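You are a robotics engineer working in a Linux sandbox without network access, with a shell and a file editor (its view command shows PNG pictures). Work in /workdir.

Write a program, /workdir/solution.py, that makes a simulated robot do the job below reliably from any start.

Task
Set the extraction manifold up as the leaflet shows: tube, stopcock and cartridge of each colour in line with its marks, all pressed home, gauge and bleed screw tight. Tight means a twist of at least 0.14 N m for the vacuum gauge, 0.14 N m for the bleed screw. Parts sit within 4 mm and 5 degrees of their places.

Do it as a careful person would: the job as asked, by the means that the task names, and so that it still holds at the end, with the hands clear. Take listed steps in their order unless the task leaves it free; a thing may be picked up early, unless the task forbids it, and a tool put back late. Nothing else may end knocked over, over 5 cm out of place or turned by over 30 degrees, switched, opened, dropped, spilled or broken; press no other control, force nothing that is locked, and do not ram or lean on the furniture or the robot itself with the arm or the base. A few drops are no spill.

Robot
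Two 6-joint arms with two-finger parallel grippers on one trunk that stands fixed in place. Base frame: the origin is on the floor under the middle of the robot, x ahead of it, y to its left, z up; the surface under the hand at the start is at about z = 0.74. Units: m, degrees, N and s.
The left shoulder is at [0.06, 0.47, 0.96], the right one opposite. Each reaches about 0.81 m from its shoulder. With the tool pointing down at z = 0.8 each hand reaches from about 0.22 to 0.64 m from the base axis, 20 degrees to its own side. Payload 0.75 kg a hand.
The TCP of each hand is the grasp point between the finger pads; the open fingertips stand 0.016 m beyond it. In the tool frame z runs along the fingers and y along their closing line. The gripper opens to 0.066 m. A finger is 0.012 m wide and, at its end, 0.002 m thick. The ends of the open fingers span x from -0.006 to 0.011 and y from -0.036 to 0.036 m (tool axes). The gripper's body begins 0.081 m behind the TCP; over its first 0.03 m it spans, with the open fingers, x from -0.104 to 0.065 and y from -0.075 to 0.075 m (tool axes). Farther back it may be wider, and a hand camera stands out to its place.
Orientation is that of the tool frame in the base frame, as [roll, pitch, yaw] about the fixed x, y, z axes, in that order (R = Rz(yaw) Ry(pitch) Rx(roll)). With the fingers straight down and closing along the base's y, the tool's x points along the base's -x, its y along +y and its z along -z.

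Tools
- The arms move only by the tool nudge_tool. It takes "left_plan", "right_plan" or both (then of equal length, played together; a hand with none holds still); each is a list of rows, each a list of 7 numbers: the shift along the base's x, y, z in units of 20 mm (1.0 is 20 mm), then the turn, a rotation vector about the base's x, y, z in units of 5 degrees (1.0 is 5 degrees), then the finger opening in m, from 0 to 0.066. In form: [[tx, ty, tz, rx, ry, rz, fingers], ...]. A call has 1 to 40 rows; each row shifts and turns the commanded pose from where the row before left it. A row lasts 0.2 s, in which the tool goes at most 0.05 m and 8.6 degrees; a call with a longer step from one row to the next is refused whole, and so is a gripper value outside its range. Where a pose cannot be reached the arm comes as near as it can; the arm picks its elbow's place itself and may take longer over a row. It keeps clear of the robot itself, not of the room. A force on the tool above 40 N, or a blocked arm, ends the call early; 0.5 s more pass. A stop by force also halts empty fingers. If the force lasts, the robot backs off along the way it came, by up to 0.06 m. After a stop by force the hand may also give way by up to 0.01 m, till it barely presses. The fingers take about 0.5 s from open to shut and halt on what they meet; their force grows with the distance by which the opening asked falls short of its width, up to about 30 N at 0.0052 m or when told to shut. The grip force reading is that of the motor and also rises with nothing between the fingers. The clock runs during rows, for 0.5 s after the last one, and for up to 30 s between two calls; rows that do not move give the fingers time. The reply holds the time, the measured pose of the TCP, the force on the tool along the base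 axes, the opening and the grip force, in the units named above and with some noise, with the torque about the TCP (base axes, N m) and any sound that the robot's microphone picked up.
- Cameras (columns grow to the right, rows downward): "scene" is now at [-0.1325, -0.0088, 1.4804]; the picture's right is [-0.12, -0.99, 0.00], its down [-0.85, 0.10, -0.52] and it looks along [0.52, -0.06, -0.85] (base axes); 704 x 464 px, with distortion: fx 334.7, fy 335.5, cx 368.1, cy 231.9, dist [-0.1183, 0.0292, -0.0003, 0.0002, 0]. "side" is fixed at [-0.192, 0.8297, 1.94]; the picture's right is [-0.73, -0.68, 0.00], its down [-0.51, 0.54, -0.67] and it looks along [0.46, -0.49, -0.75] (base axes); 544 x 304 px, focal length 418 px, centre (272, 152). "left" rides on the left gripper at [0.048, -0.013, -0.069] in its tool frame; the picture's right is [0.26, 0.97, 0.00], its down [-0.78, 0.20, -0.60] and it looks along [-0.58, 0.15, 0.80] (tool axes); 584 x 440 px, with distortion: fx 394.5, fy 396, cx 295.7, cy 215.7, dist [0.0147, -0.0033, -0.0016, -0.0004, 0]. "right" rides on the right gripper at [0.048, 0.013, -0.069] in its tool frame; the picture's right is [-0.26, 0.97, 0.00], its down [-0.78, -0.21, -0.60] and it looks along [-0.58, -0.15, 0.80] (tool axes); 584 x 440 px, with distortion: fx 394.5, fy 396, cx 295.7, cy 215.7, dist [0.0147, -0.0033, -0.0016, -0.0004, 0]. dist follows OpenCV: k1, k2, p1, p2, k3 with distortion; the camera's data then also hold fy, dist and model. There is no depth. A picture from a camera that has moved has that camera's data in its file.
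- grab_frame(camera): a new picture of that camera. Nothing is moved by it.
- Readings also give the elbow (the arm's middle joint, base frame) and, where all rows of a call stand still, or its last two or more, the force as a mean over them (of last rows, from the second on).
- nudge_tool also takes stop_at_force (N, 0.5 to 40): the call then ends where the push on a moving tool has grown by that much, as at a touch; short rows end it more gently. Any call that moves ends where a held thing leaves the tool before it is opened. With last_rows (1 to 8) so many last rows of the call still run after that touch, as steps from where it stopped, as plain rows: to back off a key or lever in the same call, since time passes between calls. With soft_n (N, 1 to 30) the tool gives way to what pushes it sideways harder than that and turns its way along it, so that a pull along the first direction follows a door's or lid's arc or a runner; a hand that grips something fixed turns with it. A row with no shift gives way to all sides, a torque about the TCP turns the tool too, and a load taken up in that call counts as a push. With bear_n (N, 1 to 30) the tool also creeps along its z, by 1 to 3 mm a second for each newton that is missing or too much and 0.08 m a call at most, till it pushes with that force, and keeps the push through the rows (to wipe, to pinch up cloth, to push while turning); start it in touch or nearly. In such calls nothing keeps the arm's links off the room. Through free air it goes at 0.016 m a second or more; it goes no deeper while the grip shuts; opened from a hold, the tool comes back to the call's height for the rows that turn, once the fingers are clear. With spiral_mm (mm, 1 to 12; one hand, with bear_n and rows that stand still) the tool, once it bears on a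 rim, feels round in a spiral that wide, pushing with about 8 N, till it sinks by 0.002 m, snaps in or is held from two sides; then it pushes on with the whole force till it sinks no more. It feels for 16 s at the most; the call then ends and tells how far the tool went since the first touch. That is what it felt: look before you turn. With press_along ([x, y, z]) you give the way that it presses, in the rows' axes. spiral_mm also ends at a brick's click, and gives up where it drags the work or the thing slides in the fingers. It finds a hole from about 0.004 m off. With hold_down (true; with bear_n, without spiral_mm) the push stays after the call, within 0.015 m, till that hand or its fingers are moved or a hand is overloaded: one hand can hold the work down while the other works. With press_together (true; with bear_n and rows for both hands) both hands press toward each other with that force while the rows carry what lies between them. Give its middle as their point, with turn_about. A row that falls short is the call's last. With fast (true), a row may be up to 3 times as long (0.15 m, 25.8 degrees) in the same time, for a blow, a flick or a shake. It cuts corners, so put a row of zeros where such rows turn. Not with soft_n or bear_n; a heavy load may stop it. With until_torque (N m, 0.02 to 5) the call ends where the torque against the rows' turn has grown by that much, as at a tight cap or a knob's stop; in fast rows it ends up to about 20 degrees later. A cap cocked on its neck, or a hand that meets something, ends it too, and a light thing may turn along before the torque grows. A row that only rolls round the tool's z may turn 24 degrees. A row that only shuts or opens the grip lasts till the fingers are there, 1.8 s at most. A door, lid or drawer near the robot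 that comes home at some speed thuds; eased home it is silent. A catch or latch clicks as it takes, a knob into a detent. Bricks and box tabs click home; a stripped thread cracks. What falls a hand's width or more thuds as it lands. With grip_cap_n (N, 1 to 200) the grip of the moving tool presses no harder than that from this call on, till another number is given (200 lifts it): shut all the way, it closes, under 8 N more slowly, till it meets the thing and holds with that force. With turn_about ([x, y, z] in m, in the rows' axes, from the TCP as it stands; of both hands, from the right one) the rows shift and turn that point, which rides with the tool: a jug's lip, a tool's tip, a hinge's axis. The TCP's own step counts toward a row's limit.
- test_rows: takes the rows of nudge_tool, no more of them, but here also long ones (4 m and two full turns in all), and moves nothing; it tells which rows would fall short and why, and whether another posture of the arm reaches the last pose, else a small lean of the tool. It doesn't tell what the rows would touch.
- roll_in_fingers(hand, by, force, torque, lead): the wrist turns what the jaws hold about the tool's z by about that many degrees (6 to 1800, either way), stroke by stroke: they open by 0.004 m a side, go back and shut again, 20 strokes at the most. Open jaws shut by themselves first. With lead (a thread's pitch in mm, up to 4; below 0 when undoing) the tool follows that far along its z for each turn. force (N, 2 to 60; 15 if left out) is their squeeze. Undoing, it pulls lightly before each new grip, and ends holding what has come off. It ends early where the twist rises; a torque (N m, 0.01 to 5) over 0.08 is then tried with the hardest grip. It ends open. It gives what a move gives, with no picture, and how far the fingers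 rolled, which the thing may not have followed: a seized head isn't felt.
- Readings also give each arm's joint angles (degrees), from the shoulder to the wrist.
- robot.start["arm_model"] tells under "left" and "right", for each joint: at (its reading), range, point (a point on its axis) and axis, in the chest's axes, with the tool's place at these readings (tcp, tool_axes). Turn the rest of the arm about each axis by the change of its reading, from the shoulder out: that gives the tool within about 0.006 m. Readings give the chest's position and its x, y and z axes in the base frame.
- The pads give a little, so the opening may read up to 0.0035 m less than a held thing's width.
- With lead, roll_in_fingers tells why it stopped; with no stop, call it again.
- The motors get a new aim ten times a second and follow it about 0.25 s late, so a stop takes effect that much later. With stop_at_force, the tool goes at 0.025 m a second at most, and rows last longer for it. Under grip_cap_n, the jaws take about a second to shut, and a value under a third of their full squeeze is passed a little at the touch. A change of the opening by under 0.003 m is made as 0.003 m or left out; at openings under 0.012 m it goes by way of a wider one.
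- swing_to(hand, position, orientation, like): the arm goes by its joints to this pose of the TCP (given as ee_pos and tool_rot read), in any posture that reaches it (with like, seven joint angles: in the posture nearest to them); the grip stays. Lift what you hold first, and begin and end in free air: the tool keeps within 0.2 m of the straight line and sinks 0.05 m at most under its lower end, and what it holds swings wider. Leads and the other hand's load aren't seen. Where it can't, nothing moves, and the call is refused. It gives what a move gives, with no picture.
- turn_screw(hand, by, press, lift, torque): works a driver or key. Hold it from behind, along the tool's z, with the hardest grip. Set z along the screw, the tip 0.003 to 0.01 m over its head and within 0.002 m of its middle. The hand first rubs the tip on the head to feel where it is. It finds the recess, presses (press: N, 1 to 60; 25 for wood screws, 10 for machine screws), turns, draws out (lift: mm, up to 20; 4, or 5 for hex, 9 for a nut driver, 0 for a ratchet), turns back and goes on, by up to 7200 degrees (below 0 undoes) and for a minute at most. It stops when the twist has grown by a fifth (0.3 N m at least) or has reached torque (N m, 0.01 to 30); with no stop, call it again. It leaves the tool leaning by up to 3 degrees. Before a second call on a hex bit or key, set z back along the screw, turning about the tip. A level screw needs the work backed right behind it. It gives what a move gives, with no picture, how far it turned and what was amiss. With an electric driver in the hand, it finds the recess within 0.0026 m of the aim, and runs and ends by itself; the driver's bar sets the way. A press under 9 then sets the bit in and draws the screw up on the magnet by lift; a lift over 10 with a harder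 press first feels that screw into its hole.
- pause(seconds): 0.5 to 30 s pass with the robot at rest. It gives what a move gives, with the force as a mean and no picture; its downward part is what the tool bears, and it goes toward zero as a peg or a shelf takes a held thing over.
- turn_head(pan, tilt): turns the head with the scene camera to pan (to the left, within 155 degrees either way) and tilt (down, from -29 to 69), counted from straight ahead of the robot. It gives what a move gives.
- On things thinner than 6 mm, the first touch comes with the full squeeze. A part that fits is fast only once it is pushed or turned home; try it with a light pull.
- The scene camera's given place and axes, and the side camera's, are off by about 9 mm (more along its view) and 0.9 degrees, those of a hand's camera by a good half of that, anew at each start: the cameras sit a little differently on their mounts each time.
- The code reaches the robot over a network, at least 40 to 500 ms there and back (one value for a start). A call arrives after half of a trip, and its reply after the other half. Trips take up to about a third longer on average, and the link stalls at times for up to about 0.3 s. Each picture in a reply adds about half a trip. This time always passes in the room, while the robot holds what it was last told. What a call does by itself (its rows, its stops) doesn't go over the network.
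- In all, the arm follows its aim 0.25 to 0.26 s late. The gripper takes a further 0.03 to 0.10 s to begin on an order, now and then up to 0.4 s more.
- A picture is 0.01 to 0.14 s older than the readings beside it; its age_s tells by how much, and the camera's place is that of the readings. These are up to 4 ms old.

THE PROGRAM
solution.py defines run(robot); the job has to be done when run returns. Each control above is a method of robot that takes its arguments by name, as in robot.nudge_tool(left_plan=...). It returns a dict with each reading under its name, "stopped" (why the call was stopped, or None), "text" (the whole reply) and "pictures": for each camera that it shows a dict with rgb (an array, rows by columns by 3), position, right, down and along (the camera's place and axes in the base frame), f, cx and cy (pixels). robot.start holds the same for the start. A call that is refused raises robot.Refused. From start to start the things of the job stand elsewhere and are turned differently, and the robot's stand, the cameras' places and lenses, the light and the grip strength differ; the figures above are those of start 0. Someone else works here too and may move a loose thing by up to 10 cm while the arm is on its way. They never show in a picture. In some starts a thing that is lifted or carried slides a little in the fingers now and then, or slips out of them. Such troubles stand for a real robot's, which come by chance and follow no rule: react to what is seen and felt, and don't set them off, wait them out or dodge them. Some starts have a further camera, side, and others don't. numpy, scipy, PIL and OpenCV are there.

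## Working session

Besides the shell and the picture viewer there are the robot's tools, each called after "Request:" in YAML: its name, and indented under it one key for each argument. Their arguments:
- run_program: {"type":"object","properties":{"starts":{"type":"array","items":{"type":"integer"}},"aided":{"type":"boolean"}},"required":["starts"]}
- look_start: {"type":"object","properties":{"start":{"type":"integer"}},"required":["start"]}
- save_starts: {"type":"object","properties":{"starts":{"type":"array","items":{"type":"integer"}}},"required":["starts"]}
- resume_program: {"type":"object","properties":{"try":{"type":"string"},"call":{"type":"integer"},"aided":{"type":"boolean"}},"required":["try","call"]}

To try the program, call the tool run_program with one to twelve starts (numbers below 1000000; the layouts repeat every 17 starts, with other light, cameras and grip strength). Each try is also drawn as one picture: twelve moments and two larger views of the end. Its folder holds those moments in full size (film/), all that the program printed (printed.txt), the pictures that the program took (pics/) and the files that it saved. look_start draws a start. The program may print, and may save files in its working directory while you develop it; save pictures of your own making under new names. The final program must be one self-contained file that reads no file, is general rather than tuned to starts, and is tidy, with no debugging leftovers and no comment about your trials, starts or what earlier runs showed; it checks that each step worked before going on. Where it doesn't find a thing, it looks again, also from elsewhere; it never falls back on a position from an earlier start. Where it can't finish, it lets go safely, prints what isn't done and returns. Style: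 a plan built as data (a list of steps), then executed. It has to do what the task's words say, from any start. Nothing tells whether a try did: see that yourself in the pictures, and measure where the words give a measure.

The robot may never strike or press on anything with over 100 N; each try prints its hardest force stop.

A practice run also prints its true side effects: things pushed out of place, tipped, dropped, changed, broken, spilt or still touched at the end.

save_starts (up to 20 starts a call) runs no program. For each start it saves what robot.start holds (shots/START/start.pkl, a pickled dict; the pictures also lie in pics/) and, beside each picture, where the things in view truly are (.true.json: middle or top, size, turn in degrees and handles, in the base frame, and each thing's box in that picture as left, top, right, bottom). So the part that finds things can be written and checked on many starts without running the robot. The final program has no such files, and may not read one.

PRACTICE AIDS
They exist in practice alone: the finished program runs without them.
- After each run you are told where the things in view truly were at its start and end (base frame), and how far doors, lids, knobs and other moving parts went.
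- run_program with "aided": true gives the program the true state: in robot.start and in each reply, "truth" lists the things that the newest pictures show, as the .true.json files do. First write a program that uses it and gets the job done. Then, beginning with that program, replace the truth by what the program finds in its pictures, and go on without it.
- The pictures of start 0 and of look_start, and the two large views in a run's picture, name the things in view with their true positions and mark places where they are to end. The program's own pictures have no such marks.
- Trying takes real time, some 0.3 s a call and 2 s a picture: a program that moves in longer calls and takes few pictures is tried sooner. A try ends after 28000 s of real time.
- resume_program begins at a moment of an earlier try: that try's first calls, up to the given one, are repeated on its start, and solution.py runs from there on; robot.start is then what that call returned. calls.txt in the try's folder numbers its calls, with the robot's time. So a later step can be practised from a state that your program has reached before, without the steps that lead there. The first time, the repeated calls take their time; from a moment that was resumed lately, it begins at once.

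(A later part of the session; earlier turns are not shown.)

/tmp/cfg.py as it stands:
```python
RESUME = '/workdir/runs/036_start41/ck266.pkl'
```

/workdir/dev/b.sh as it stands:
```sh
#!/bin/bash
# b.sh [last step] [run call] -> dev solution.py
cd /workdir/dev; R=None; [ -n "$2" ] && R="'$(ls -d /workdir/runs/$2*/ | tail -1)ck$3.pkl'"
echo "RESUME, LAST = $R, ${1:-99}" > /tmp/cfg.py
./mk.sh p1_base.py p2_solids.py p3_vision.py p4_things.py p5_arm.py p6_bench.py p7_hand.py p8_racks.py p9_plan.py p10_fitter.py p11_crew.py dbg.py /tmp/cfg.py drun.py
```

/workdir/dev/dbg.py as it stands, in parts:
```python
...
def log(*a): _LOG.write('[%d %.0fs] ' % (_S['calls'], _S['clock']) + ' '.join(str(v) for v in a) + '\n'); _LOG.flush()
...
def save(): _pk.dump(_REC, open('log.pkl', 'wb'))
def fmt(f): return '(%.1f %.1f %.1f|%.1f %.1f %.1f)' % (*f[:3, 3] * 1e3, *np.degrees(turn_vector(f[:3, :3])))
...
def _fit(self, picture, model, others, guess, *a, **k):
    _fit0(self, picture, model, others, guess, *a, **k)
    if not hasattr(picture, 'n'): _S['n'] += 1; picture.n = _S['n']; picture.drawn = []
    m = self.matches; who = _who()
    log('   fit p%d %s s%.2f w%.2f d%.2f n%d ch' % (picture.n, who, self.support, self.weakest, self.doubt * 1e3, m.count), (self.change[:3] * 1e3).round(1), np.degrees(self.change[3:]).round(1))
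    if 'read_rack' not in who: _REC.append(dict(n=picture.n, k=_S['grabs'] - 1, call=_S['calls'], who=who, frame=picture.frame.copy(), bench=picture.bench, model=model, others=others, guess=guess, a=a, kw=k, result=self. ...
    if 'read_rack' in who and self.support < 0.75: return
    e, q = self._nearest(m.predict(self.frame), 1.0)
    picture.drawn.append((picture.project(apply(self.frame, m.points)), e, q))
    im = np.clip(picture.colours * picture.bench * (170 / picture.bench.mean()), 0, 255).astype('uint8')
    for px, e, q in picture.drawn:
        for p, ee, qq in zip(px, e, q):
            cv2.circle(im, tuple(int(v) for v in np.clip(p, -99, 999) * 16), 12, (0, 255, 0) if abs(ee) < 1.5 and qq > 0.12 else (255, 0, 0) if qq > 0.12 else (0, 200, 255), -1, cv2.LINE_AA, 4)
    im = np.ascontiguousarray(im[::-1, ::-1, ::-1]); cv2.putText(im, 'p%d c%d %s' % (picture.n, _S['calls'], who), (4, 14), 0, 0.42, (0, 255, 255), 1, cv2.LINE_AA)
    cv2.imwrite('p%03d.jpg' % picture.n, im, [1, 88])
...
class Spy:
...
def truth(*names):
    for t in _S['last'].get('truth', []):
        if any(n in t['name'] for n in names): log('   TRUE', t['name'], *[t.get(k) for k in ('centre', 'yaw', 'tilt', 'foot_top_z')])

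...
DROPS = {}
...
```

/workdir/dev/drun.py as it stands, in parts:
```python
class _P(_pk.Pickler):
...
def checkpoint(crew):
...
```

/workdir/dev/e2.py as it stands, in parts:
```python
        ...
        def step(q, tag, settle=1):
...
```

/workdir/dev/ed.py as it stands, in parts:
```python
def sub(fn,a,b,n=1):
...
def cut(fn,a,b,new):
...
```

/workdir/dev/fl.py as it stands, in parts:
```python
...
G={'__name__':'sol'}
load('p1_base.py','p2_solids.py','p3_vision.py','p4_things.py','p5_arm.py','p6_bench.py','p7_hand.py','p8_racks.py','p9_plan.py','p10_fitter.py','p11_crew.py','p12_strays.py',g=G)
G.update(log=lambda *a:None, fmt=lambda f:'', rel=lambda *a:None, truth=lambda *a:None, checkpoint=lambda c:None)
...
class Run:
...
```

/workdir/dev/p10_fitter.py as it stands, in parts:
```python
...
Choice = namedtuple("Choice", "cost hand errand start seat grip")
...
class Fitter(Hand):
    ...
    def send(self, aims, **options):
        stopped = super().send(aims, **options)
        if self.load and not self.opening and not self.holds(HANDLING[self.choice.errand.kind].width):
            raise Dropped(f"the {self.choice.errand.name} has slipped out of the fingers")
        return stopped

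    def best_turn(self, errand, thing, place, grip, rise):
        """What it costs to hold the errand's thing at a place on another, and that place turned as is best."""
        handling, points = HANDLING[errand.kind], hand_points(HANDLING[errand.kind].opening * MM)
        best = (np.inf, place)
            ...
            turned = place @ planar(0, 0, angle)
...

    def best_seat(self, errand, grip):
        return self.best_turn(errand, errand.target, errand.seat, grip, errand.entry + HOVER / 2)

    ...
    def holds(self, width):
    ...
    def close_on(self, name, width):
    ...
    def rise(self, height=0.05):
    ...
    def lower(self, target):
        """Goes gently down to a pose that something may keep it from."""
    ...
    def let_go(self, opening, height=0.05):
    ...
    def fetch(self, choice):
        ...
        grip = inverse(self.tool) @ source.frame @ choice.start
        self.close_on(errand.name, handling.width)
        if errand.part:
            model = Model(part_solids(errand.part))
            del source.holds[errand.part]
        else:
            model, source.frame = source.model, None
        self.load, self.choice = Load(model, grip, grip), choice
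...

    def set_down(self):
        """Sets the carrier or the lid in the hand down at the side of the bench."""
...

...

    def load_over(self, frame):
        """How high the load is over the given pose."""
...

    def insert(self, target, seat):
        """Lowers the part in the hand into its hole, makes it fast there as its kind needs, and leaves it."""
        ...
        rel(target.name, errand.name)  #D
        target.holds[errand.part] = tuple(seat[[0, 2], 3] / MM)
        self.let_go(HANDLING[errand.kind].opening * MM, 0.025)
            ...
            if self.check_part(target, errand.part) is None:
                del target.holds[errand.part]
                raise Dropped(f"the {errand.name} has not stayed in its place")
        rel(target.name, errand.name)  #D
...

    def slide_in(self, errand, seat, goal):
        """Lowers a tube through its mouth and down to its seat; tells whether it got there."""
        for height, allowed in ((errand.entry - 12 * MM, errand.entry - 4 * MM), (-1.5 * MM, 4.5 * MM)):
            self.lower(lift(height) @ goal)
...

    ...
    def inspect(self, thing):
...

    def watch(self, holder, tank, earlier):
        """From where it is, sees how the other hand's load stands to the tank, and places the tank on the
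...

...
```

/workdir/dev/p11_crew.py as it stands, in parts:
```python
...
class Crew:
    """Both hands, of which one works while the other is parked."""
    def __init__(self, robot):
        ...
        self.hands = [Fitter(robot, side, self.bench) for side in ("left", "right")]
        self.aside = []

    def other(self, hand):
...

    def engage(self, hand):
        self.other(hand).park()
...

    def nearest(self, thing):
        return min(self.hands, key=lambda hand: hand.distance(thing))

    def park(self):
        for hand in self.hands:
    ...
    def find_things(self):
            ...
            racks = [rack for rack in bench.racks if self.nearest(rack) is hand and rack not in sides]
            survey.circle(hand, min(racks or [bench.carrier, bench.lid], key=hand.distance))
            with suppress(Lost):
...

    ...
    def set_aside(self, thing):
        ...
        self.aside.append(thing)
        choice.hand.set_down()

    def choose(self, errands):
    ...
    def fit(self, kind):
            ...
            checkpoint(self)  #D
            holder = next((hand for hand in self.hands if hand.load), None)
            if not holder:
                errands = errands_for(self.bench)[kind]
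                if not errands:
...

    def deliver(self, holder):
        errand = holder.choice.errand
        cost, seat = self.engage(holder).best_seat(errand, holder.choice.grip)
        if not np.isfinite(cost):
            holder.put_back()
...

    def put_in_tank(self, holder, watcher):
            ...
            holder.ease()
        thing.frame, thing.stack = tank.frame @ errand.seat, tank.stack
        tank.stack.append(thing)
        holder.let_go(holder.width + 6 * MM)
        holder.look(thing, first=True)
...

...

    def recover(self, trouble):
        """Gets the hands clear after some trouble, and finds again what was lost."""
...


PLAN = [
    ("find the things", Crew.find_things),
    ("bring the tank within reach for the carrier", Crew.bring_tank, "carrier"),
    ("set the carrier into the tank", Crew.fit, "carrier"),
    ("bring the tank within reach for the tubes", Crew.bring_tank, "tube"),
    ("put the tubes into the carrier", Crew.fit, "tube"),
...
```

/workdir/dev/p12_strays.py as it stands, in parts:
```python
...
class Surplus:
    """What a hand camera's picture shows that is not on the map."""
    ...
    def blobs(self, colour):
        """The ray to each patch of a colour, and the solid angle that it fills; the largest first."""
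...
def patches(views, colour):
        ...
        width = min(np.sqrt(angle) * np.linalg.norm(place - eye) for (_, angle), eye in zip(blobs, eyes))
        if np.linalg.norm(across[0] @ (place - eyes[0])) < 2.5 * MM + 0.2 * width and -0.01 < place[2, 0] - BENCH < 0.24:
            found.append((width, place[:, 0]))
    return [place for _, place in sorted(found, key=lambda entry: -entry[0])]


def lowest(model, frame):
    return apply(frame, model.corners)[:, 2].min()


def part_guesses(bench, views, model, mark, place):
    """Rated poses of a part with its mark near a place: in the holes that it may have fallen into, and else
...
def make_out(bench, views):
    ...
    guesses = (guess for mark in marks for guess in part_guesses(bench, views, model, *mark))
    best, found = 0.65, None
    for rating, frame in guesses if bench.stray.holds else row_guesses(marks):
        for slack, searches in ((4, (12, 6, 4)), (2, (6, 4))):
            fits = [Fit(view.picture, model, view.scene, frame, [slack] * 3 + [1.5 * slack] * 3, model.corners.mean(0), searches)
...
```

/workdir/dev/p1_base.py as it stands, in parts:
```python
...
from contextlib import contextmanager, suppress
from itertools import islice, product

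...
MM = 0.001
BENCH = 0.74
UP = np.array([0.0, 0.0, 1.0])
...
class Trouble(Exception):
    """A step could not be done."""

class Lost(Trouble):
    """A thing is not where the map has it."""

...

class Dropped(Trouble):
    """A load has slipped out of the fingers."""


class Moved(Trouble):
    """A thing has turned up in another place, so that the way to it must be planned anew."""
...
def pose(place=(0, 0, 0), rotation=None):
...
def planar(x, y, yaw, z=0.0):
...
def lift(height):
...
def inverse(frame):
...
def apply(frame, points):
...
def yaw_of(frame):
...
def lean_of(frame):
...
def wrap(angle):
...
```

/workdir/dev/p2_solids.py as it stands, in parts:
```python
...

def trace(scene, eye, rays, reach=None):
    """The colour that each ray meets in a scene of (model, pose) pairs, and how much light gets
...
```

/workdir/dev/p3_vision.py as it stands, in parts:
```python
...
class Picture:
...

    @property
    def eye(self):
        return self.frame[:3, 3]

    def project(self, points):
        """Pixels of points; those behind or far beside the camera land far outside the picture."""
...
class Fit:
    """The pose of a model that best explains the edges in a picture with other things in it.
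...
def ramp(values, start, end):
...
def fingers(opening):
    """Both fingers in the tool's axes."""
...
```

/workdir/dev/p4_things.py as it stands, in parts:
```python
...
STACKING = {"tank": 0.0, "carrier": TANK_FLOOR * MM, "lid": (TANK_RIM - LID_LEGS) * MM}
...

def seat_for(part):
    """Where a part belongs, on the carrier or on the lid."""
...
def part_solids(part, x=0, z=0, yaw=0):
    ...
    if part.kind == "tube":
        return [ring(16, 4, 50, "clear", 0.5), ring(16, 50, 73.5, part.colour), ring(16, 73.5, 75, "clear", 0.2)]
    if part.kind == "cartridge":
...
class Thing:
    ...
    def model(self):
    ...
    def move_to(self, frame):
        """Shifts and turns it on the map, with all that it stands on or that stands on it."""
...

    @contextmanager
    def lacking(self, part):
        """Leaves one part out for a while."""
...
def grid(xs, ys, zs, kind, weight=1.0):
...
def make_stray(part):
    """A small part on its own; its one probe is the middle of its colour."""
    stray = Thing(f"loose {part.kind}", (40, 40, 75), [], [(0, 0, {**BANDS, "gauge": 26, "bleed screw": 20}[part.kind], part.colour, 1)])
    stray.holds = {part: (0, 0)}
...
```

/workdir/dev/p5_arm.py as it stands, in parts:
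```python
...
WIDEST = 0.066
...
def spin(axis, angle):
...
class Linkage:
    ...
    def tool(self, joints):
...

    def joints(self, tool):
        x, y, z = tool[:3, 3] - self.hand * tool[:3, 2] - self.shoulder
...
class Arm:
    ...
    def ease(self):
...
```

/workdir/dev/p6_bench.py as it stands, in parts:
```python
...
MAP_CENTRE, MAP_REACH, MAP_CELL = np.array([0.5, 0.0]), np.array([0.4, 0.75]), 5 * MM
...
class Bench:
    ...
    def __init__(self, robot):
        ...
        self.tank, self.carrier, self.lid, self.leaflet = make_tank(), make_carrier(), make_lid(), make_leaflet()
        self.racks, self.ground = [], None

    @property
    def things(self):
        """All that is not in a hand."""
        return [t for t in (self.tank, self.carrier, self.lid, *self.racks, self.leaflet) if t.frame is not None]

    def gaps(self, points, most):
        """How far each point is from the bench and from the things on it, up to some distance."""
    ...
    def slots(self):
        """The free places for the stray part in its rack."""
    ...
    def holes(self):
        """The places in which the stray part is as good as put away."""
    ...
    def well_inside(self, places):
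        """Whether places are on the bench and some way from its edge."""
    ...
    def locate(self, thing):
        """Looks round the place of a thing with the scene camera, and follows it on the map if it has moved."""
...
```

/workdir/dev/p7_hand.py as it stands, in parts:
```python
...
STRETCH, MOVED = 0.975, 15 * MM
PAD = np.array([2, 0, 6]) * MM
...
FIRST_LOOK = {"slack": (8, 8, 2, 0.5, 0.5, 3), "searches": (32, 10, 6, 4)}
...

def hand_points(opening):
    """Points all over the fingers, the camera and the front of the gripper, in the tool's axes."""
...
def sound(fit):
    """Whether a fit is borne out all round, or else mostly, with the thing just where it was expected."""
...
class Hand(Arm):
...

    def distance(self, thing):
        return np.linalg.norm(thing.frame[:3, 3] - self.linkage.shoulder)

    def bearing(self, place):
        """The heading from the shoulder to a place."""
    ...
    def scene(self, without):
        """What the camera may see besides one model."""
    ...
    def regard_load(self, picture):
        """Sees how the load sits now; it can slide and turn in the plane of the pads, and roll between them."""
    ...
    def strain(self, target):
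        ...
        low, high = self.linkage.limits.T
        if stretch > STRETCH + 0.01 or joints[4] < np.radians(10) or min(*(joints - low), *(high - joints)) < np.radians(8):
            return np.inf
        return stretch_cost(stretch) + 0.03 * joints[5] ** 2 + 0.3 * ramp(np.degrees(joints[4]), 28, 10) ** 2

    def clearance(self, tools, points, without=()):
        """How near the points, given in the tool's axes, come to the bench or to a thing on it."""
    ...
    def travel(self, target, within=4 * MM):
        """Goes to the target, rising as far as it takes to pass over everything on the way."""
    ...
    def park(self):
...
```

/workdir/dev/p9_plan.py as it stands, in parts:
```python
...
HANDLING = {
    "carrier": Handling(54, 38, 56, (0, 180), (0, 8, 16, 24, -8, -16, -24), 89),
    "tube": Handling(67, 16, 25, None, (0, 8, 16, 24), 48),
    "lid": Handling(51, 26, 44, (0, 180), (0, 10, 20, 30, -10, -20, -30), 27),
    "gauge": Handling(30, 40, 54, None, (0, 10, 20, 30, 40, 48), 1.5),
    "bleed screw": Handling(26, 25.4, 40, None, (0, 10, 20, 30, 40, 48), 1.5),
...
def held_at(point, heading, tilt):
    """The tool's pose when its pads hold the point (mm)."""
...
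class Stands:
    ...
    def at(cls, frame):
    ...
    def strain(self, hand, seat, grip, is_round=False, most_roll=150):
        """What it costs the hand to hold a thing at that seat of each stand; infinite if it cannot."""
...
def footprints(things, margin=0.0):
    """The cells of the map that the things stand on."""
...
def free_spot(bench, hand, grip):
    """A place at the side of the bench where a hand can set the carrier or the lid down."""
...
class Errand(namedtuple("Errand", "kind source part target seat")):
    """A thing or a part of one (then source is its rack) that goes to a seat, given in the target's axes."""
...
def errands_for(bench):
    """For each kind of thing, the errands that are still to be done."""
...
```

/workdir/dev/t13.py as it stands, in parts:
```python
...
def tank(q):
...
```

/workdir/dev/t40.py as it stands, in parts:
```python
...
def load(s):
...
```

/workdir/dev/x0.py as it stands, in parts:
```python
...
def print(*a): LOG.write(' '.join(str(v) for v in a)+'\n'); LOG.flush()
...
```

View /tmp/a.png

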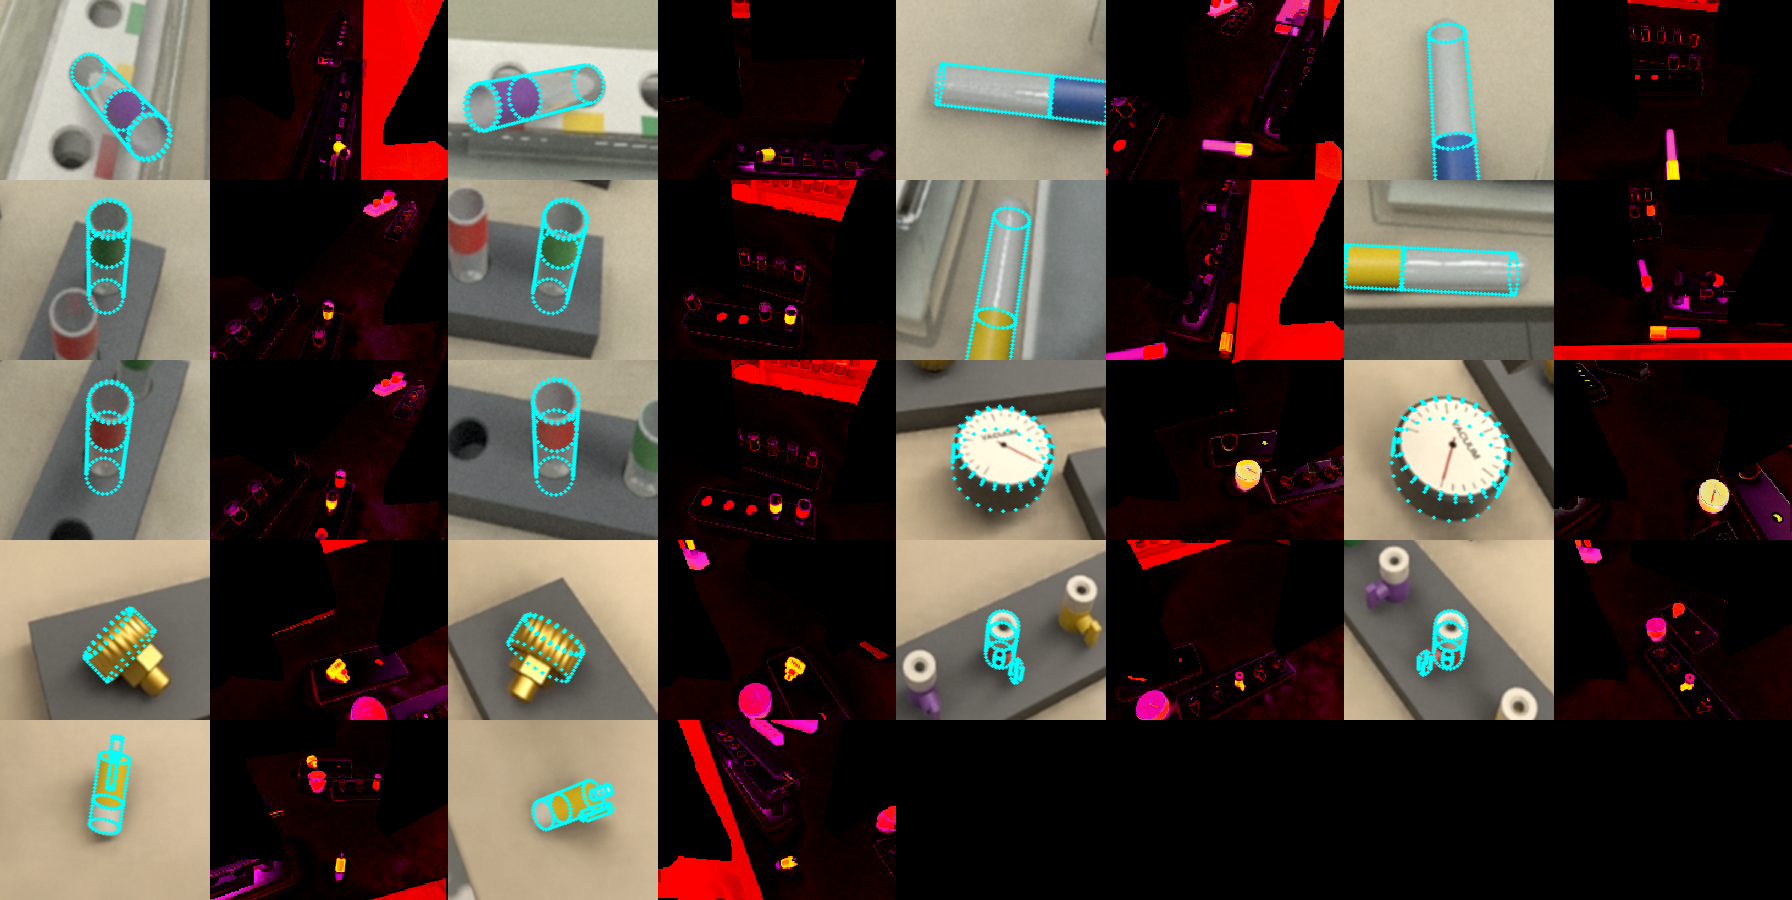

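```bash
cd /workdir/dev; cat > /tmp/e.py <<'E'
from ed import *
sub('p4_things.py','''        return [ring(16, 4, 50, "clear", 0.5), ring(16, 50, 73.5, part.colour), ring(16, 73.5, 75, "clear", 0.2)]''',
'''        return [ring(15, 2, 8, "clear", 0), ring(16, 8, 50, "clear", 0.5), ring(16, 50, 73.5, part.colour),
                ring(16, 73.5, 75, "clear", 0.2)]''')
sub('p1_base.py','''class Dropped(Trouble):
    """A load has slipped out of the fingers."""


''','')
sub('p1_base.py','''class Lost(Trouble):''','''class Hopeless(Exception):
    """A step cannot be done, however often it is tried."""


class Lost(Trouble):''')
# the map
sub('p6_bench.py','''        self.racks, self.ground = [], None
''','''        self.racks, self.ground = [], None
        self.stray, self.last_seen = None, None
''')
sub('p6_bench.py','''        return [t for t in (self.tank, self.carrier, self.lid, *self.racks, self.leaflet) if t.frame is not None]
''','''        things = [self.tank, self.carrier, self.lid, *self.racks, self.leaflet]
        return [t for t in things + [self.stray] * bool(self.stray and self.stray.holds) if t.frame is not None]

    def lose(self, thing, part, place):
        """Takes a thing, or else a part of it, off the map: it lies anyhow, near the place."""
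        if part:
            thing.holds.pop(part, None)
            thing = make_stray(part)
        thing.frame, self.stray, self.last_seen = None, thing, place

    def take_in(self, frame):
        """Puts the stray on the map. It stays a stray only if it is a small part that is not in a hole of its own."""
        stray, sunk = self.stray, BENCH - lowest(self.stray.model, frame)
        stray.frame, self.last_seen = lift(sunk * (sunk > -5 * MM)) @ frame, frame[:3, 3]
        if stray.holds:
            for thing, seat in self.holes():
                off = inverse(thing.frame @ seat) @ frame
                if np.linalg.norm(off[:3, 3]) < 8 * MM and lean_of(off) < 10:
                    part, = stray.holds
                    thing.holds[part], self.stray = seat_of(part, seat @ planar(0, 0, yaw_of(off))), None
            return
        self.stray = None
        if lean_of(frame) < 3 and frame[2, 3] < BENCH + 0.012:
            inside = stray is self.carrier and np.linalg.norm((frame - self.tank.frame)[:2, 3]) < 0.02
            stray.frame = planar(*frame[:2, 3], yaw_of(frame), BENCH + inside * STACKING["carrier"])
            if inside:
                self.tank.frame = planar(*frame[:2, 3], yaw_of(frame), BENCH)
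                self.tank.carry(stray)
''')
sub('p4_things.py','''    @contextmanager
    def lacking''','''    def carry(self, thing):
        thing.stack = self.stack
        self.stack.append(thing)

    @contextmanager
    def lacking''')
sub('p11_crew.py','''        thing.frame, thing.stack = tank.frame @ errand.seat, tank.stack
        tank.stack.append(thing)
''','''        thing.frame = tank.frame @ errand.seat
        tank.carry(thing)
''')
sub('p4_things.py','''def seat_for(''','''def seat_of(part, seat):
    """The inverse of seat_at; only a stopcock has a direction."""
    return seat[0, 3] / MM, seat[2, 3] / MM, yaw_of(seat) * (part.kind == "stopcock")


def seat_for(''')
sub('p12_strays.py','''def lowest(model, frame):
    return apply(frame, model.corners)[:, 2].min()


''','')
sub('p2_solids.py','''def trace(''','''def lowest(model, frame):
    return apply(frame, model.corners)[:, 2].min()


def trace(''')
sub('p12_strays.py','''        if np.linalg.norm(across[0] @ (place - eyes[0])) < 2.5 * MM + 0.2 * width and -0.01 < place[2, 0] - BENCH < 0.24:
''','''        meet = np.linalg.norm(across[0] @ (place - eyes[0])) < 2.5 * MM + 0.2 * width
        if meet and blobs[0][0] @ blobs[1][0] < 0.97 and -0.01 < place[2, 0] - BENCH < 0.24:
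''')
sub('p12_strays.py','best, found = 0.65, None','best, found = 0.8 if bench.stray.holds else 0.55, None')
sub('p12_strays.py','for slack, searches in ((4, (12, 6, 4)), (2, (6, 4))):','for slack, searches in ((4, (14, 6)), (4, (6, 4)), (2, (4,))):')
# hands
cut('p7_hand.py','''    def clearance(''','''    @property
    def points''','''    def clearance(self, tools, points):
        """How near the points, given in the tool's axes, come to the bench or to a thing on it, up to 45 mm."""
        return self.bench.gaps(np.vstack([apply(tool, points) for tool in tools]), 45 * MM).min()

''')
sub('p7_hand.py','''        if stretch > STRETCH + 0.01 or joints[4] < np.radians(10) or min(*(joints - low), *(high - joints)) < np.radians(8):
            return np.inf
''','''        spare = min(*(joints - low), *(high - joints), joints[4] - np.radians(2))
        if stretch > STRETCH + 0.01 or spare < np.radians(8) or self.linkage.radius(target) < 0.08:
            return np.inf
''')
sub('p5_arm.py','''    def joints(self, tool):''','''    def radius(self, tool):
        """The wrist's distance from the waist's axis."""
        return np.linalg.norm((tool[:3, 3] - self.hand * tool[:3, 2] - self.shoulder)[:2])

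    def joints(self, tool):''')
sub('p7_hand.py','''    def distance(self, thing):
        return np.linalg.norm(thing.frame[:3, 3] - self.linkage.shoulder)
''','''    def distance(self, frame):
        return np.linalg.norm(frame[:3, 3] - self.linkage.shoulder)
''')
sub('p11_crew.py','key=lambda hand: hand.distance(thing))\n\n    def park','key=lambda hand: hand.distance(thing.frame))\n\n    def park')
sub('p11_crew.py','key=hand.distance))','key=lambda thing: hand.distance(thing.frame)))')
sub('p10_fitter.py','''            raise Dropped(f"the {self.choice.errand.name} has slipped out of the fingers")
''','''            errand, self.load, self.choice = self.choice.errand, None, None
            log('AT', fmt(self.tool)); truth(errand.name)  #D
            self.bench.lose(errand.source, errand.part, self.tool[:3, 3])
            raise Trouble(f"the {errand.name} has slipped out of the fingers")
''')
cut('p10_fitter.py','''    def best_turn(''','''    def best_seat(''','''    def cost_at(self, tool, kind, rise=0.04, least=-np.inf):
        """What it costs to come down to a pose with the fingers open for a kind of thing; infinite if the
        arm cannot, or if the hand has less room than the least."""
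        cost = max(self.strain(tool), self.strain(lift(rise) @ tool))
        for height in (0, 0.012, 0.025, 0.04):
            if np.isfinite(cost):
                gap = self.clearance([lift(height) @ tool], hand_points(HANDLING[kind].opening * MM))
                cost += 0.5 * ramp(gap, 6 * MM, -2 * MM) ** 2 if gap > least else np.inf
        return cost

    def best_turn(self, errand, thing, place, grip, rise):
        """What it costs to hold the errand's thing at a place on another, and that place turned as is best."""
        if not errand.part and thing is errand.target:
            return max(self.strain(lift(height) @ thing.frame @ place @ grip) for height in (0, rise)), place
        directed, stowed = bool(HANDLING[errand.kind].headings), thing is errand.target and thing.is_rack
        options = []
        for angle in range(-180, 180, 15) if stowed or not directed else (0,):
            turned = place @ planar(0, 0, angle)
            cost = self.cost_at(thing.frame @ turned @ grip, errand.kind, rise, -MM if stowed else -np.inf)
            options.append((cost + directed * stowed * abs(angle) / 400, turned))
        return min(options, key=lambda option: option[0])

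''')
sub('p7_hand.py','def hand_points(','@lru_cache\ndef hand_points(')
sub('p1_base.py','from itertools','from functools import lru_cache\nfrom itertools')
sub('p10_fitter.py','''        self.close_on(errand.name, handling.width)
        if errand.part:''','''        try:
            self.close_on(errand.name, handling.width)
        except Trouble:
            self.bench.lose(source, errand.part, self.tool[:3, 3])
            raise
        if errand.part:''')
cut('p10_fitter.py','''    def set_down(''','''    def load_over(''','''    def set_down(self, frame):
        """Sets the load down anyhow; it is a stray until it has been looked at."""
        errand = self.choice.errand
        log('SPOT', fmt(frame))  #D
        self.travel(lift(0.025) @ frame @ inverse(self.load.grip))
        self.regard_load(self.picture())
        self.lower(lift(-2 * MM) @ frame @ inverse(self.load.grip))
        self.ease()
        self.bench.lose(errand.source, errand.part, frame[:3, 3])
        self.let_go(HANDLING[errand.kind].opening * MM)

    def put_back(self):
        """Gets rid of the load: a part goes back to where it was, the carrier or the lid to the side of the bench."""
        errand, start = self.choice.errand, self.choice.start
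        if errand.source.is_rack:
            self.choice = self.choice._replace(errand=errand._replace(target=errand.source, seat=start))
            self.insert(errand.source, start)
        else:
            self.set_down(errand.source.frame if errand.part else free_spot(self.bench, self, inverse(self.load.grip)))

''')
sub('p10_fitter.py','target.holds[errand.part] = tuple(seat[[0, 2], 3] / MM)','target.holds[errand.part] = seat_of(errand.part, seat)')
sub('p10_fitter.py','''                del target.holds[errand.part]
                raise Dropped(''','''                self.bench.lose(target, errand.part, apply(target.frame, mouth))
                raise Trouble(''')
sub('p10_fitter.py','((errand.entry - 12 * MM, errand.entry - 4 * MM), (-1.5 * MM, 4.5 * MM))','((max(errand.entry - 12 * MM, 0), errand.entry - 4 * MM), (-1.5 * MM, 4.5 * MM))')
sub('p10_fitter.py','''        """Lowers a tube through its mouth''','''        """Lowers a loose fit through its mouth''')
sub('p10_fitter.py','''    def watch(self''','''    def overlooks(self, place, distance, swings):
        """Poses from which a place shows from one side after the other."""
        for swing in swings:
            rated = []
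            for tilt in (-15, 0, 15, 30):
                view = self.view(place, self.bearing(place) + swing, tilt, distance)
                while self.clearance([view], hand_points(WIDEST)) < 0.04:
                    view = lift(0.01) @ view
                rated.append((self.strain(view) + abs(tilt - 15) / 100, view))
            cost, view = min(rated, key=lambda rating: rating[0])
            if np.isfinite(cost):
                yield view

    def surplus(self, place):
        """What shows from here beyond the map, which is first brought up to date round a place."""
        picture = self.picture()
        for thing in self.bench.things:
            if thing is thing.stack[-1] and thing is not self.bench.leaflet and np.linalg.norm(thing.frame[:3, 3] - place) < 0.2:
                fit = Fit(picture, thing.model, self.scene(thing.model), thing.frame, **FIRST_LOOK)
                if sound(fit):
                    thing.move_to(fit.frame)
        return Surplus(picture, self.scene(None), self.bench)

    def watch(self''')
open('p12_strays.py','a').write('''

# How high (mm) a stray part may be taken, and by how much the tool may lean from the upright.
STRAY_HEIGHTS = {"tube": (63, 48, 25), "cartridge": (58, 46, 25), "stopcock": (31,), "gauge": (26,), "bleed screw": (23,)}
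STRAY_LEANS = (-41, -30, -15, 0, 15, 30, 40, 47)
# By how much (mm) the pads may stay short of a part that lies flat, and what that costs.
SHORT = ((0, 0.0), (4, 0.1), (7, 0.4))
Pick = namedtuple("Pick", "cost hand heading tilt grip")


def picks_for(hand, kind, frame):
    """For each tilt in the part's own axes, the best way for a hand to take a stray part at a pose."""
    down, best = -frame[2, :3], {}
    for heading in np.degrees(np.arctan2(down[1], down[0])) + np.arange(0, 360, 15):
        ahead, aside, below = down @ spin(2, np.radians(heading))
        for lean, height, (short, cost) in product(STRAY_LEANS * int(abs(aside) < 0.35), STRAY_HEIGHTS[kind], SHORT):
            tilt = wrap(np.degrees(np.arctan2(ahead, -below)) + lean)
            grip = held_at((0, 0, height), heading, tilt) @ lift(-short * MM)
            cost += 0.1 * (lean / 40) ** 2 + aside ** 2 + (STRAY_HEIGHTS[kind][0] - height) / 60
            cost += 0.3 * sum(abs(wrap(tilt - tried)) < 8 for tried in hand.tried_tilts)
            if round(tilt / 5) not in best or cost < best[round(tilt / 5)].cost:
                pick = Pick(cost + hand.cost_at(frame @ grip, kind, least=0), hand, heading, tilt, grip)
                best[round(tilt / 5)] = min(best.get(round(tilt / 5), pick), pick, key=lambda pick: pick.cost)
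    return [pick for pick in best.values() if np.isfinite(pick.cost)]


def stowing(bench, pick):
    """The best way to stand the stray part in its rack with a pick."""
    (part,), choices = bench.stray.holds, []
    for rack, slot in bench.slots():
        errand = Errand(part.kind, bench.stray, part, rack, slot)
        cost, seat = pick.hand.best_seat(errand, pick.grip) if -46 < pick.tilt < 58 else (np.inf, slot)
        cost += pick.cost + 0.3 * ramp(pick.tilt, 0, -45) + 0.2 * ramp(pick.tilt, 30, 58)
        choices.append(Choice(cost, pick.hand, errand, np.eye(4), seat, pick.grip))
    return min(choices, key=lambda choice: choice.cost)


def rests_for(bench, hands):
    """Rated poses in which the stray part could lie on the open bench, so that a hand gets it into its rack."""
    (part,), model, rests = bench.stray.holds, bench.stray.model, []
    height = STRAY_HEIGHTS[part.kind][0]
    picks = [Pick(0, hand, heading, tilt, held_at((0, 0, height), heading, tilt) @ lift(-4 * MM))
             for hand in hands for heading, tilt in ((0, 49), (180, -43))]
    onward = [stowing(bench, pick) for pick in picks]
    for place in product(np.arange(0.26, 0.6, 0.05), np.arange(-0.6, 0.61, 0.06), [BENCH + 0.01]):
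        ring = apply(pose(place), grid((-0.05, 0, 0.05), (-0.05, 0, 0.05), (0.02,)))
        if bench.well_inside(ring).all() and bench.gaps(ring, 0.02).min() > 0.015:
            for yaw in range(0, 360, 30):
                rest = planar(*place[:2], yaw, BENCH + model.shapes[:, 2].max()) @ pose(rotation=spin(1, np.pi / 2)) @ lift(-height * MM / 2)
                rests.append((min(choice.cost + choice.hand.cost_at(rest @ choice.grip, part.kind, least=0)
                                  if np.isfinite(choice.cost) else np.inf for choice in onward), rest))
    return sorted((rest for rest in rests if np.isfinite(rest[0])), key=lambda rest: rest[0])


def rescue(bench, hands):
    """The best next move of the stray part: into its rack, or else to where it lies better."""
    stray, (part,) = bench.stray, bench.stray.holds
    picks = [pick for hand in hands for pick in picks_for(hand, part.kind, stray.frame)]
    choices = [stowing(bench, pick) for pick in picks]
    if min([choice.cost for choice in choices], default=0) > 1.6:
        with stray.lacking(part):
            stray.holds = {part: (0, 0)}
            frame, stray.frame = stray.frame, None
            rests = rests_for(bench, hands)
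            for pick in picks:
                roll = planar(0, 0, 180 * (pick.tilt < 0) - pick.heading)
                reached = ((cost, rest @ roll) for cost, rest in rests if np.isfinite(pick.hand.strain(rest @ roll @ pick.grip)))
                for cost, rest in islice(reached, 12):
                    rest = lift(BENCH - lowest(stray.model, rest)) @ rest
                    cost += 0.7 + pick.cost + pick.hand.cost_at(rest @ pick.grip, part.kind, least=0)
                    choices.append(Choice(cost, pick.hand, Errand(part.kind, stray, part, None, rest), np.eye(4), rest, pick.grip))
            stray.frame = frame
    choices = [choice for choice in choices if np.isfinite(choice.cost)]
    if not choices:
        raise Trouble(f"no hand gets at the {stray.name}")
    return min(choices, key=lambda choice: choice.cost)
''')
sub('p12_strays.py','''        with stray.lacking(part):
            stray.holds = {part: (0, 0)}
            frame, stray.frame = stray.frame, None
            rests = rests_for(bench, hands)
            for pick in picks:
                roll = planar(0, 0, 180 * (pick.tilt < 0) - pick.heading)
                reached = ((cost, rest @ roll) for cost, rest in rests if np.isfinite(pick.hand.strain(rest @ roll @ pick.grip)))
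                for cost, rest in islice(reached, 12):
                    rest = lift(BENCH - lowest(stray.model, rest)) @ rest
                    cost += 0.7 + pick.cost + pick.hand.cost_at(rest @ pick.grip, part.kind, least=0)
                    choices.append(Choice(cost, pick.hand, Errand(part.kind, stray, part, None, rest), np.eye(4), rest, pick.grip))
            stray.frame = frame
''','''        rests = rests_for(bench, hands)
        for pick in picks:
            roll = planar(0, 0, 180 * (pick.tilt < 0) - pick.heading)
            reached = ((cost, rest @ roll) for cost, rest in rests if np.isfinite(pick.hand.strain(rest @ roll @ pick.grip)))
            for cost, rest in islice(reached, 12):
                rest = lift(BENCH - lowest(stray.model, rest)) @ rest
                cost += 0.7 + pick.cost + pick.hand.cost_at(rest @ pick.grip, part.kind, least=0)
                choices.append(Choice(cost, pick.hand, Errand(part.kind, stray, part, None, rest), np.eye(4), rest, pick.grip))
''')
sub('p12_strays.py','''grid((-0.05, 0, 0.05), (-0.05, 0, 0.05), (0.02,)))''','''list(product((-0.05, 0, 0.05), (-0.05, 0, 0.05), [0.015])))''')
sub('p12_strays.py','''sum(abs(wrap(tilt - tried)) < 8 for tried in hand.tried_tilts)''','''sum(abs(grip[2, 2] - tried.grip[2, 2]) + abs(grip[2, 0] - tried.grip[2, 0]) < 0.15 for tried in hand.tried if tried.errand.source.name == name)''')
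sub('p12_strays.py','def picks_for(hand, kind, frame):','def picks_for(hand, stray):')
sub('p12_strays.py','''    down, best = -frame[2, :3], {}
''','''    ((kind, _),), frame, name = stray.holds, stray.frame, stray.name
    down, best = -frame[2, :3], {}
''')
sub('p12_strays.py','picks_for(hand, part.kind, stray.frame)','picks_for(hand, stray)')
sub('p4_things.py','f"loose {part.kind}"','f"{part.colour} {part.kind}"')
# crew
sub('p11_crew.py','''        choice.hand.set_down()
''','''        choice.hand.put_back()
        self.retrieve()
''')
sub('p11_crew.py','''            holder = next((hand for hand in self.hands if hand.load), None)
            if not holder:
                errands''','''            self.retrieve()
            holder = self.holder
            if not holder:
                errands''')
sub('p11_crew.py','''    def engage(self''','''    @property
    def holder(self):
        return next((hand for hand in self.hands if hand.load), None)

    def engage(self''')
sub('p11_crew.py','''        errand = holder.choice.errand
        cost, seat = self.engage(holder).best_seat(errand, holder.choice.grip)
''','''        errand = self.engage(holder).choice.errand
        if not errand.target:
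            return holder.set_down(errand.seat)
        cost, seat = holder.best_seat(errand, holder.choice.grip)
''')
cut('p11_crew.py','''    def recover(''','''PLAN = [''','''    def search(self):
        """Looks for the stray round its last place and then farther off, until two views agree on how it lies."""
        bench, views = self.bench, []
        places = np.array(list(product(np.arange(0.28, 0.74, 0.15), np.arange(-0.6, 0.61, 0.15), [BENCH])))
        places = sorted(places[bench.well_inside(places)], key=lambda place: np.linalg.norm(place - bench.last_seen))
        bench.stray.frame, self.swings = None, np.roll(self.swings, 2)
        for index, (x, y, _) in enumerate([bench.last_seen] * 2 + places):
            place = np.array([x, y, BENCH + 0.04])
            hand = sorted(self.hands, key=lambda hand: hand.distance(pose(place)))[int(index == 1)]
            if hand.distance(pose(place)) > 0.72:
                continue
            self.engage(hand).opening = WIDEST
            for view in islice(hand.overlooks(place, 0.27 if bench.stray.holds else 0.38, self.swings), 2 if index else 3):
                hand.travel(view, within=10 * MM)
                views.append(hand.surplus(place))
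                for earlier in views[-2:-5:-1]:
                    frame = make_out(bench, [earlier, views[-1]])
                    if frame is not None:
                        log('FOUND', bench.stray.name, fmt(frame), 'lean %.0f' % lean_of(frame), 'centre', apply(frame, bench.stray.model.corners.mean(0))); truth(bench.stray.name)  #D
                        return frame
        raise Hopeless(f"the {bench.stray.name} is nowhere on the bench")

    def retrieve(self):
        """Finds the stray, if there is one, and brings a small part back to its rack."""
        bench = self.bench
        for _ in range(6):
            if bench.stray and not self.holder:
                bench.take_in(self.search())
            if not bench.stray:
                return
            checkpoint(self)  #D
            if not self.holder:
                choice = rescue(bench, self.hands)
                log('RESCUE', choice.hand.side, 'cost %.2f' % choice.cost, 'to', choice.errand.target and choice.errand.target.name, fmt(choice.seat), 'grip', fmt(choice.grip), 'tool', fmt(bench.stray.frame @ choice.grip), 'leans %.0f %.0f' % (180 - lean_of(bench.stray.frame @ choice.grip), 180 - lean_of(choice.grip)))  #D
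                self.engage(choice.hand).fetch(choice)
            errand = self.holder.choice.errand
            self.deliver(self.holder)
            if errand.target:
                bench.lose(errand.target, errand.part, (errand.target.frame @ errand.seat)[:3, 3])
        raise Hopeless(f"the {bench.stray.name} cannot be brought back to its rack")

    def recover(self, trouble):
        """Gets the hands clear after some trouble, and finds again what was lost."""
        for hand in self.hands:
            if not hand.parked and hand.tool[2, 3] < BENCH + 0.25:
                hand.rise()
        if isinstance(trouble, Lost) and trouble.thing is not self.bench.stray:
            thing = trouble.thing.stack[-1]
            self.park()
            self.bench.locate(thing)
            free = [hand for hand in self.hands if not hand.load or hand.choice.errand.part]
            self.engage(min(free, key=lambda hand: hand.distance(thing.frame))).inspect(thing)
        self.retrieve()


''')
sub('p11_crew.py','''        self.aside = []
''','''        self.aside, self.swings = [], (-15, 75, -35, 35, -75, 15)
''')
sub('dbg.py','''        if any(n in t['name'] for n in names)''','''        if any(n.replace(' tube', ' collection').replace('black ', '').replace('brass ', '').replace(' cartridge', ' ') in t['name'] and n.split()[-1] in t['name'] for n in names)''')
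open('drun.py','w').write('''def restore(robot):
    class U(_pk.Unpickler):
        def persistent_load(self, p): return robot if p == 'robot' else globals()[p]
    crew, s = U(open(RESUME, 'rb')).load(); _S.update(s, grabs=0); b = crew.bench
    for h in crew.hands: h.__dict__.setdefault('drags', [4.0])
    if hasattr(b, 'bare'): b.ground = cv2.erode(b.bare, np.ones((5, 5))); crew.aside = []
    b.__dict__.setdefault('stray', None); crew.__dict__.setdefault('swings', (-15, 75, -35, 35, -75, 15))
    for t in b.things: t._models = {}
    return crew
def run(robot):
    robot = Spy(robot); crew = restore(robot) if RESUME else Crew(robot); first = _S.get('step', 0); trouble = None
    h = crew.holder
    if h and h.width < 3 * MM:
        e, h.load, h.choice = h.choice.errand, None, None; crew.bench.lose(e.source, e.part, h.tool[:3, 3]); trouble = Trouble('old drop')
    for i, (words, step, *args) in list(enumerate(PLAN))[first:LAST]:
        _S['step'] = i; log('######', i, words); checkpoint(crew)
        for attempt in range(TRIES):
            try:
                if trouble: crew.recover(trouble)
                trouble = None; step(crew, *args); break
            except Trouble as t:
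                trouble = t; log('TROUBLE', type(t).__name__, t, '@', _tb()); checkpoint(crew)
            except Exception:
                log('CRASH', repr(_sys.exc_info()[1]), _tb()); print('crashed in', words); _dump(); return
        else: print('failed in', words, trouble); _dump(); return
    _dump(); log('DONE')
def _tb():
    import traceback; return '<'.join('%s:%d' % (f.name, f.lineno) for f in traceback.extract_tb(_sys.exc_info()[2])[:0:-1])
def _dump(): _P(open('fits.pkl', 'wb')).dump(_REC)
''')
open('b.sh','w').write('''#!/bin/bash
# [D='{"red tube":[12]}'] [T=tries] b.sh [last step] [run call] -> dev solution.py
cd /workdir/dev; R=None; [ -n "$2" ] && R="'$(ls -d /workdir/runs/$2*/ | tail -1)ck$3.pkl'"
echo "RESUME, LAST, TRIES = $R, ${1:-99}, ${T:-12}; DROPS.update(${D:-})" > /tmp/cfg.py
./mk.sh p1_base.py p2_solids.py p3_vision.py p4_things.py p5_arm.py p6_bench.py p7_hand.py p8_racks.py p9_plan.py p10_fitter.py p12_strays.py p11_crew.py dbg.py /tmp/cfg.py drun.py
''')
sub('dbg.py',"if 'read_rack' not in who: _REC","if 'read_rack' not in who and 'make_out' not in who: _REC")
sub('dbg.py',"    log('   fit p%d","    if 'make_out' in who: return\n    log('   fit p%d")
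open('dbg.py','a').write('''_make0 = make_out
def make_out(bench, views):
    frame = _make0(bench, views); st = bench.stray
    _REC.append(dict(n=-2, ks=[v.k for v in views], frames=[v.picture.frame for v in views], bench=views[0].picture.bench, scenes=[v.scene for v in views], name=st.name, part=next(iter(st.holds), None), result=frame, call=_S['calls'], truth=_S['last'].get('truth'), things=[(t.name, t.frame, dict(t.holds)) for t in bench.things], ground=bench.ground))
    return frame
_sur0 = Surplus.__init__
def _sur(self, *a, **k): _sur0(self, *a, **k); self.k = _S['grabs'] - 1
Surplus.__init__ = _sur
''')
E
PYTHONPATH=. python /tmp/e.py; python t69.py | cut -c1-150
cat > t72.py <<'E'
# offline rescue planning for random lying poses
from fl import *
rng=np.random.default_rng(int(sys.argv[1]))
for run,ck,kinds in [('036_start34',78,['tube']),('036_start41',266,['gauge','bleed screw','stopcock','cartridge'])]:
    for kind in kinds:
      for rep in range(int(sys.argv[2])):
        c=Run(run).ck(ck); b=c.bench; b.stray=None
        for t in b.things: t._models={}
        es=errands_for(b)[kind]; e=es[rng.integers(len(es))]; A=(e.source.frame@e.start)[:3,3]; B=(e.target.frame@e.seat)[:3,3]
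        b.lose(e.source,e.part,A); m=b.stray.model
        lean={'tube':[90],'cartridge':[88,88,180],'stopcock':[90,132],'gauge':[50,90,180],'bleed screw':[70,180]}[kind]; lean=lean[rng.integers(len(lean))]
        while True:
            p=A+(B-A)*rng.random()+rng.normal(0,0.04,3); f=planar(p[0],p[1],rng.uniform(0,360),0)@pose(rotation=spin(1,np.radians(lean)))@planar(0,0,90 if lean==132 else 0); f=lift(BENCH-lowest(m,f))@f
            if b.gaps(apply(f,m.corners)+UP*0.001,0.02).min()>0 and b.well_inside(apply(f,m.corners)).all() and not footprints([b.tank])[tuple(np.rint((p[:2]-MAP_CENTRE+MAP_REACH)/MAP_CELL).astype(int))]: break
        b.take_in(f); t0=time.time(); print(kind,'lean',lean,'at',f[:2,3],'dir %.0f'%np.degrees(np.arctan2(f[1,2],f[0,2])),end=' ')
        for k in range(3):
            try: ch=rescue(b,c.hands)
            except Trouble as t: print('|',t,end=''); break
            print('| %s %.2f'%(ch.hand.side[0],ch.cost),'lean %.0f tilt %.0f'%(180-lean_of(b.stray.frame@ch.grip),np.sign(-ch.grip[2,0])*(180-lean_of(ch.grip))),'h%.0f'%(apply(ch.grip,PAD)[2]*1e3),'RACK' if ch.errand.target else 'rest %s'%ch.seat[:2,3],end=' ')
            if ch.errand.target: break
            b.take_in(ch.seat)
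        print('t%.0f'%(time.time()-t0))
E
python t72.py 0 3
```

```text
('tube', 'purple') [[224], [293]] truth [([0.357, 0.021, 0.819], 47)] [array([0.343, 0.033, 0.834])]
    lean 48 low 52.0 centre [0.348 0.023 0.821] t 1.7 8.6
('tube', 'blue') [[898, 239, 31], [797]] truth [([0.434, 0.139, 0.748], 90)] [array([0.418, 0.137, 0.744])]
    lean 89 low 0.3 centre [0.426 0.14  0.749] t 2.4 7.3
('tube', 'green') [[167, 32], [192]] truth [([0.583, 0.133, 0.781], 0)] [array([0.575, 0.134, 0.791])]
    lean 1 low 5.7 centre [0.574 0.134 0.781] t 1.6 8.0
('tube', 'yellow') [[411], [411]] truth [([0.317, 0.083, 0.748], 90)] [array([0.309, 0.108, 0.753])]
    lean 87 low -2.6 centre [0.308 0.084 0.747] t 1.6 8.6
('tube', 'red') [[179], [204]] truth [([0.571, 0.17, 0.781], 0)] [array([0.563, 0.171, 0.792])]
    lean 0 low 7.7 centre [0.562 0.172 0.783] t 0.9 7.8
('gauge', 'black') [[1557, 35], [1752, 47]] truth [] [array([ 0.549, -0.235,  0.762]), array([ 0.597, -0.301,  0.757])]
    lean 2 low 0.4 centre [ 0.548 -0.235  0.758] t 0.9 8.4
('bleed screw', 'brass') [[765], [748, 85]] truth [] [array([ 0.611, -0.237,  0.77 ])]
    lean 78 low 18.1 centre [ 0.607 -0.238  0.769] t 1.4 5.9
('stopcock', 'red') [[143], [175]] truth [([0.5, -0.349, 0.766], 0)] [array([ 0.495, -0.353,  0.76 ])]
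    lean 1 low 8.2 centre [ 0.5   -0.354  0.766] t 1.4 6.3
('stopcock', 'yellow') [[285, 188], [316]] truth [([0.357, -0.224, 0.753], 132)] [array([ 0.352, -0.227,  0.755])]
    lean 134 low 0.1 centre [ 0.35  -0.226  0.757] t 1.2 5.7
tube lean 90 at [0.542 0.094] dir -31 | l 2.38 lean 30 tilt 120 h45 rest [0.383 0.344] | l 0.62 lean 41 tilt 49 h66 RACK t1
tube lean 90 at [0.48  0.062] dir -66 | l 2.56 lean 30 tilt 120 h60 rest [0.444 0.513] | l 0.63 lean 41 tilt 49 h66 RACK t1
tube lean 90 at [0.472 0.14 ] dir 45 | l 1.67 lean 15 tilt -105 h62 rest [0.487 0.404] | l 0.63 lean 41 tilt 49 h66 RACK t1
gauge lean 50 at [0.45  0.006] dir -1 | no hand gets at the black gauget0
gauge lean 180 at [ 0.441 -0.064] dir 49 | no hand gets at the black gauget1
gauge lean 180 at [0.433 0.005] dir -40 | no hand gets at the black gauget1
bleed screw lean 70 at [ 0.482 -0.137] dir 122 | r 1.22 lean 30 tilt 100 h22 rest [ 0.45  -0.534] | r 0.47 lean 41 tilt 49 h23 RACK t1
bleed screw lean 180 at [ 0.512 -0.135] dir 30 | no hand gets at the brass bleed screwt1
bleed screw lean 70 at [ 0.598 -0.192] dir 19 | no hand gets at the brass bleed screwt0
stopcock lean 132 at [ 0.382 -0.172] dir -24 | no hand gets at the blue stopcockt1
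stopcock lean 90 at [ 0.42 -0.21] dir 15 | no hand gets at the red stopcockt0
stopcock lean 132 at [ 0.442 -0.14 ] dir -87 | no hand gets at the green stopcockt0
cartridge lean 88 at [0.556 0.13 ] dir 87 | l 1.34 lean 0 tilt -88 h58 rest [0.485 0.405] | l 0.53 lean 41 tilt 49 h61 RACK t1
cartridge lean 88 at [0.491 0.123] dir -134 | l 1.39 lean 30 tilt -118 h56 rest [0.485 0.405] | l 0.51 lean 41 tilt 49 h61 RACK t1
cartridge lean 180 at [0.592 0.037] dir 52 | no hand gets at the yellow cartridget1
```

```bash
cd /workdir/dev; python - <<'E'
from PIL import Image
import glob
a=Image.open('/workdir/start0/pics/000_side.png'); b=Image.open('/workdir/start0/pics/000_scene.png')
fs=sorted(glob.glob('/workdir/runs/041*/film/*')); print(fs[:3],len(fs), Image.open(fs[0]).size)
M=Image.new('RGB',(1700,930)); M.paste(a.resize((816,456),Image.BICUBIC),(0,0)); M.paste(b,(820,0)); 
for i,k in enumerate((3,7)): M.paste(Image.open(fs[k]).convert('RGB').resize((820,460)),(830*i,466))
M.save('/tmp/a.png')
E
```

```text
['/workdir/runs/041_start41/film/00_562s.png', '/workdir/runs/041_start41/film/01_592s.png', '/workdir/runs/041_start41/film/02_598s.png'] 12 (640, 400)
```

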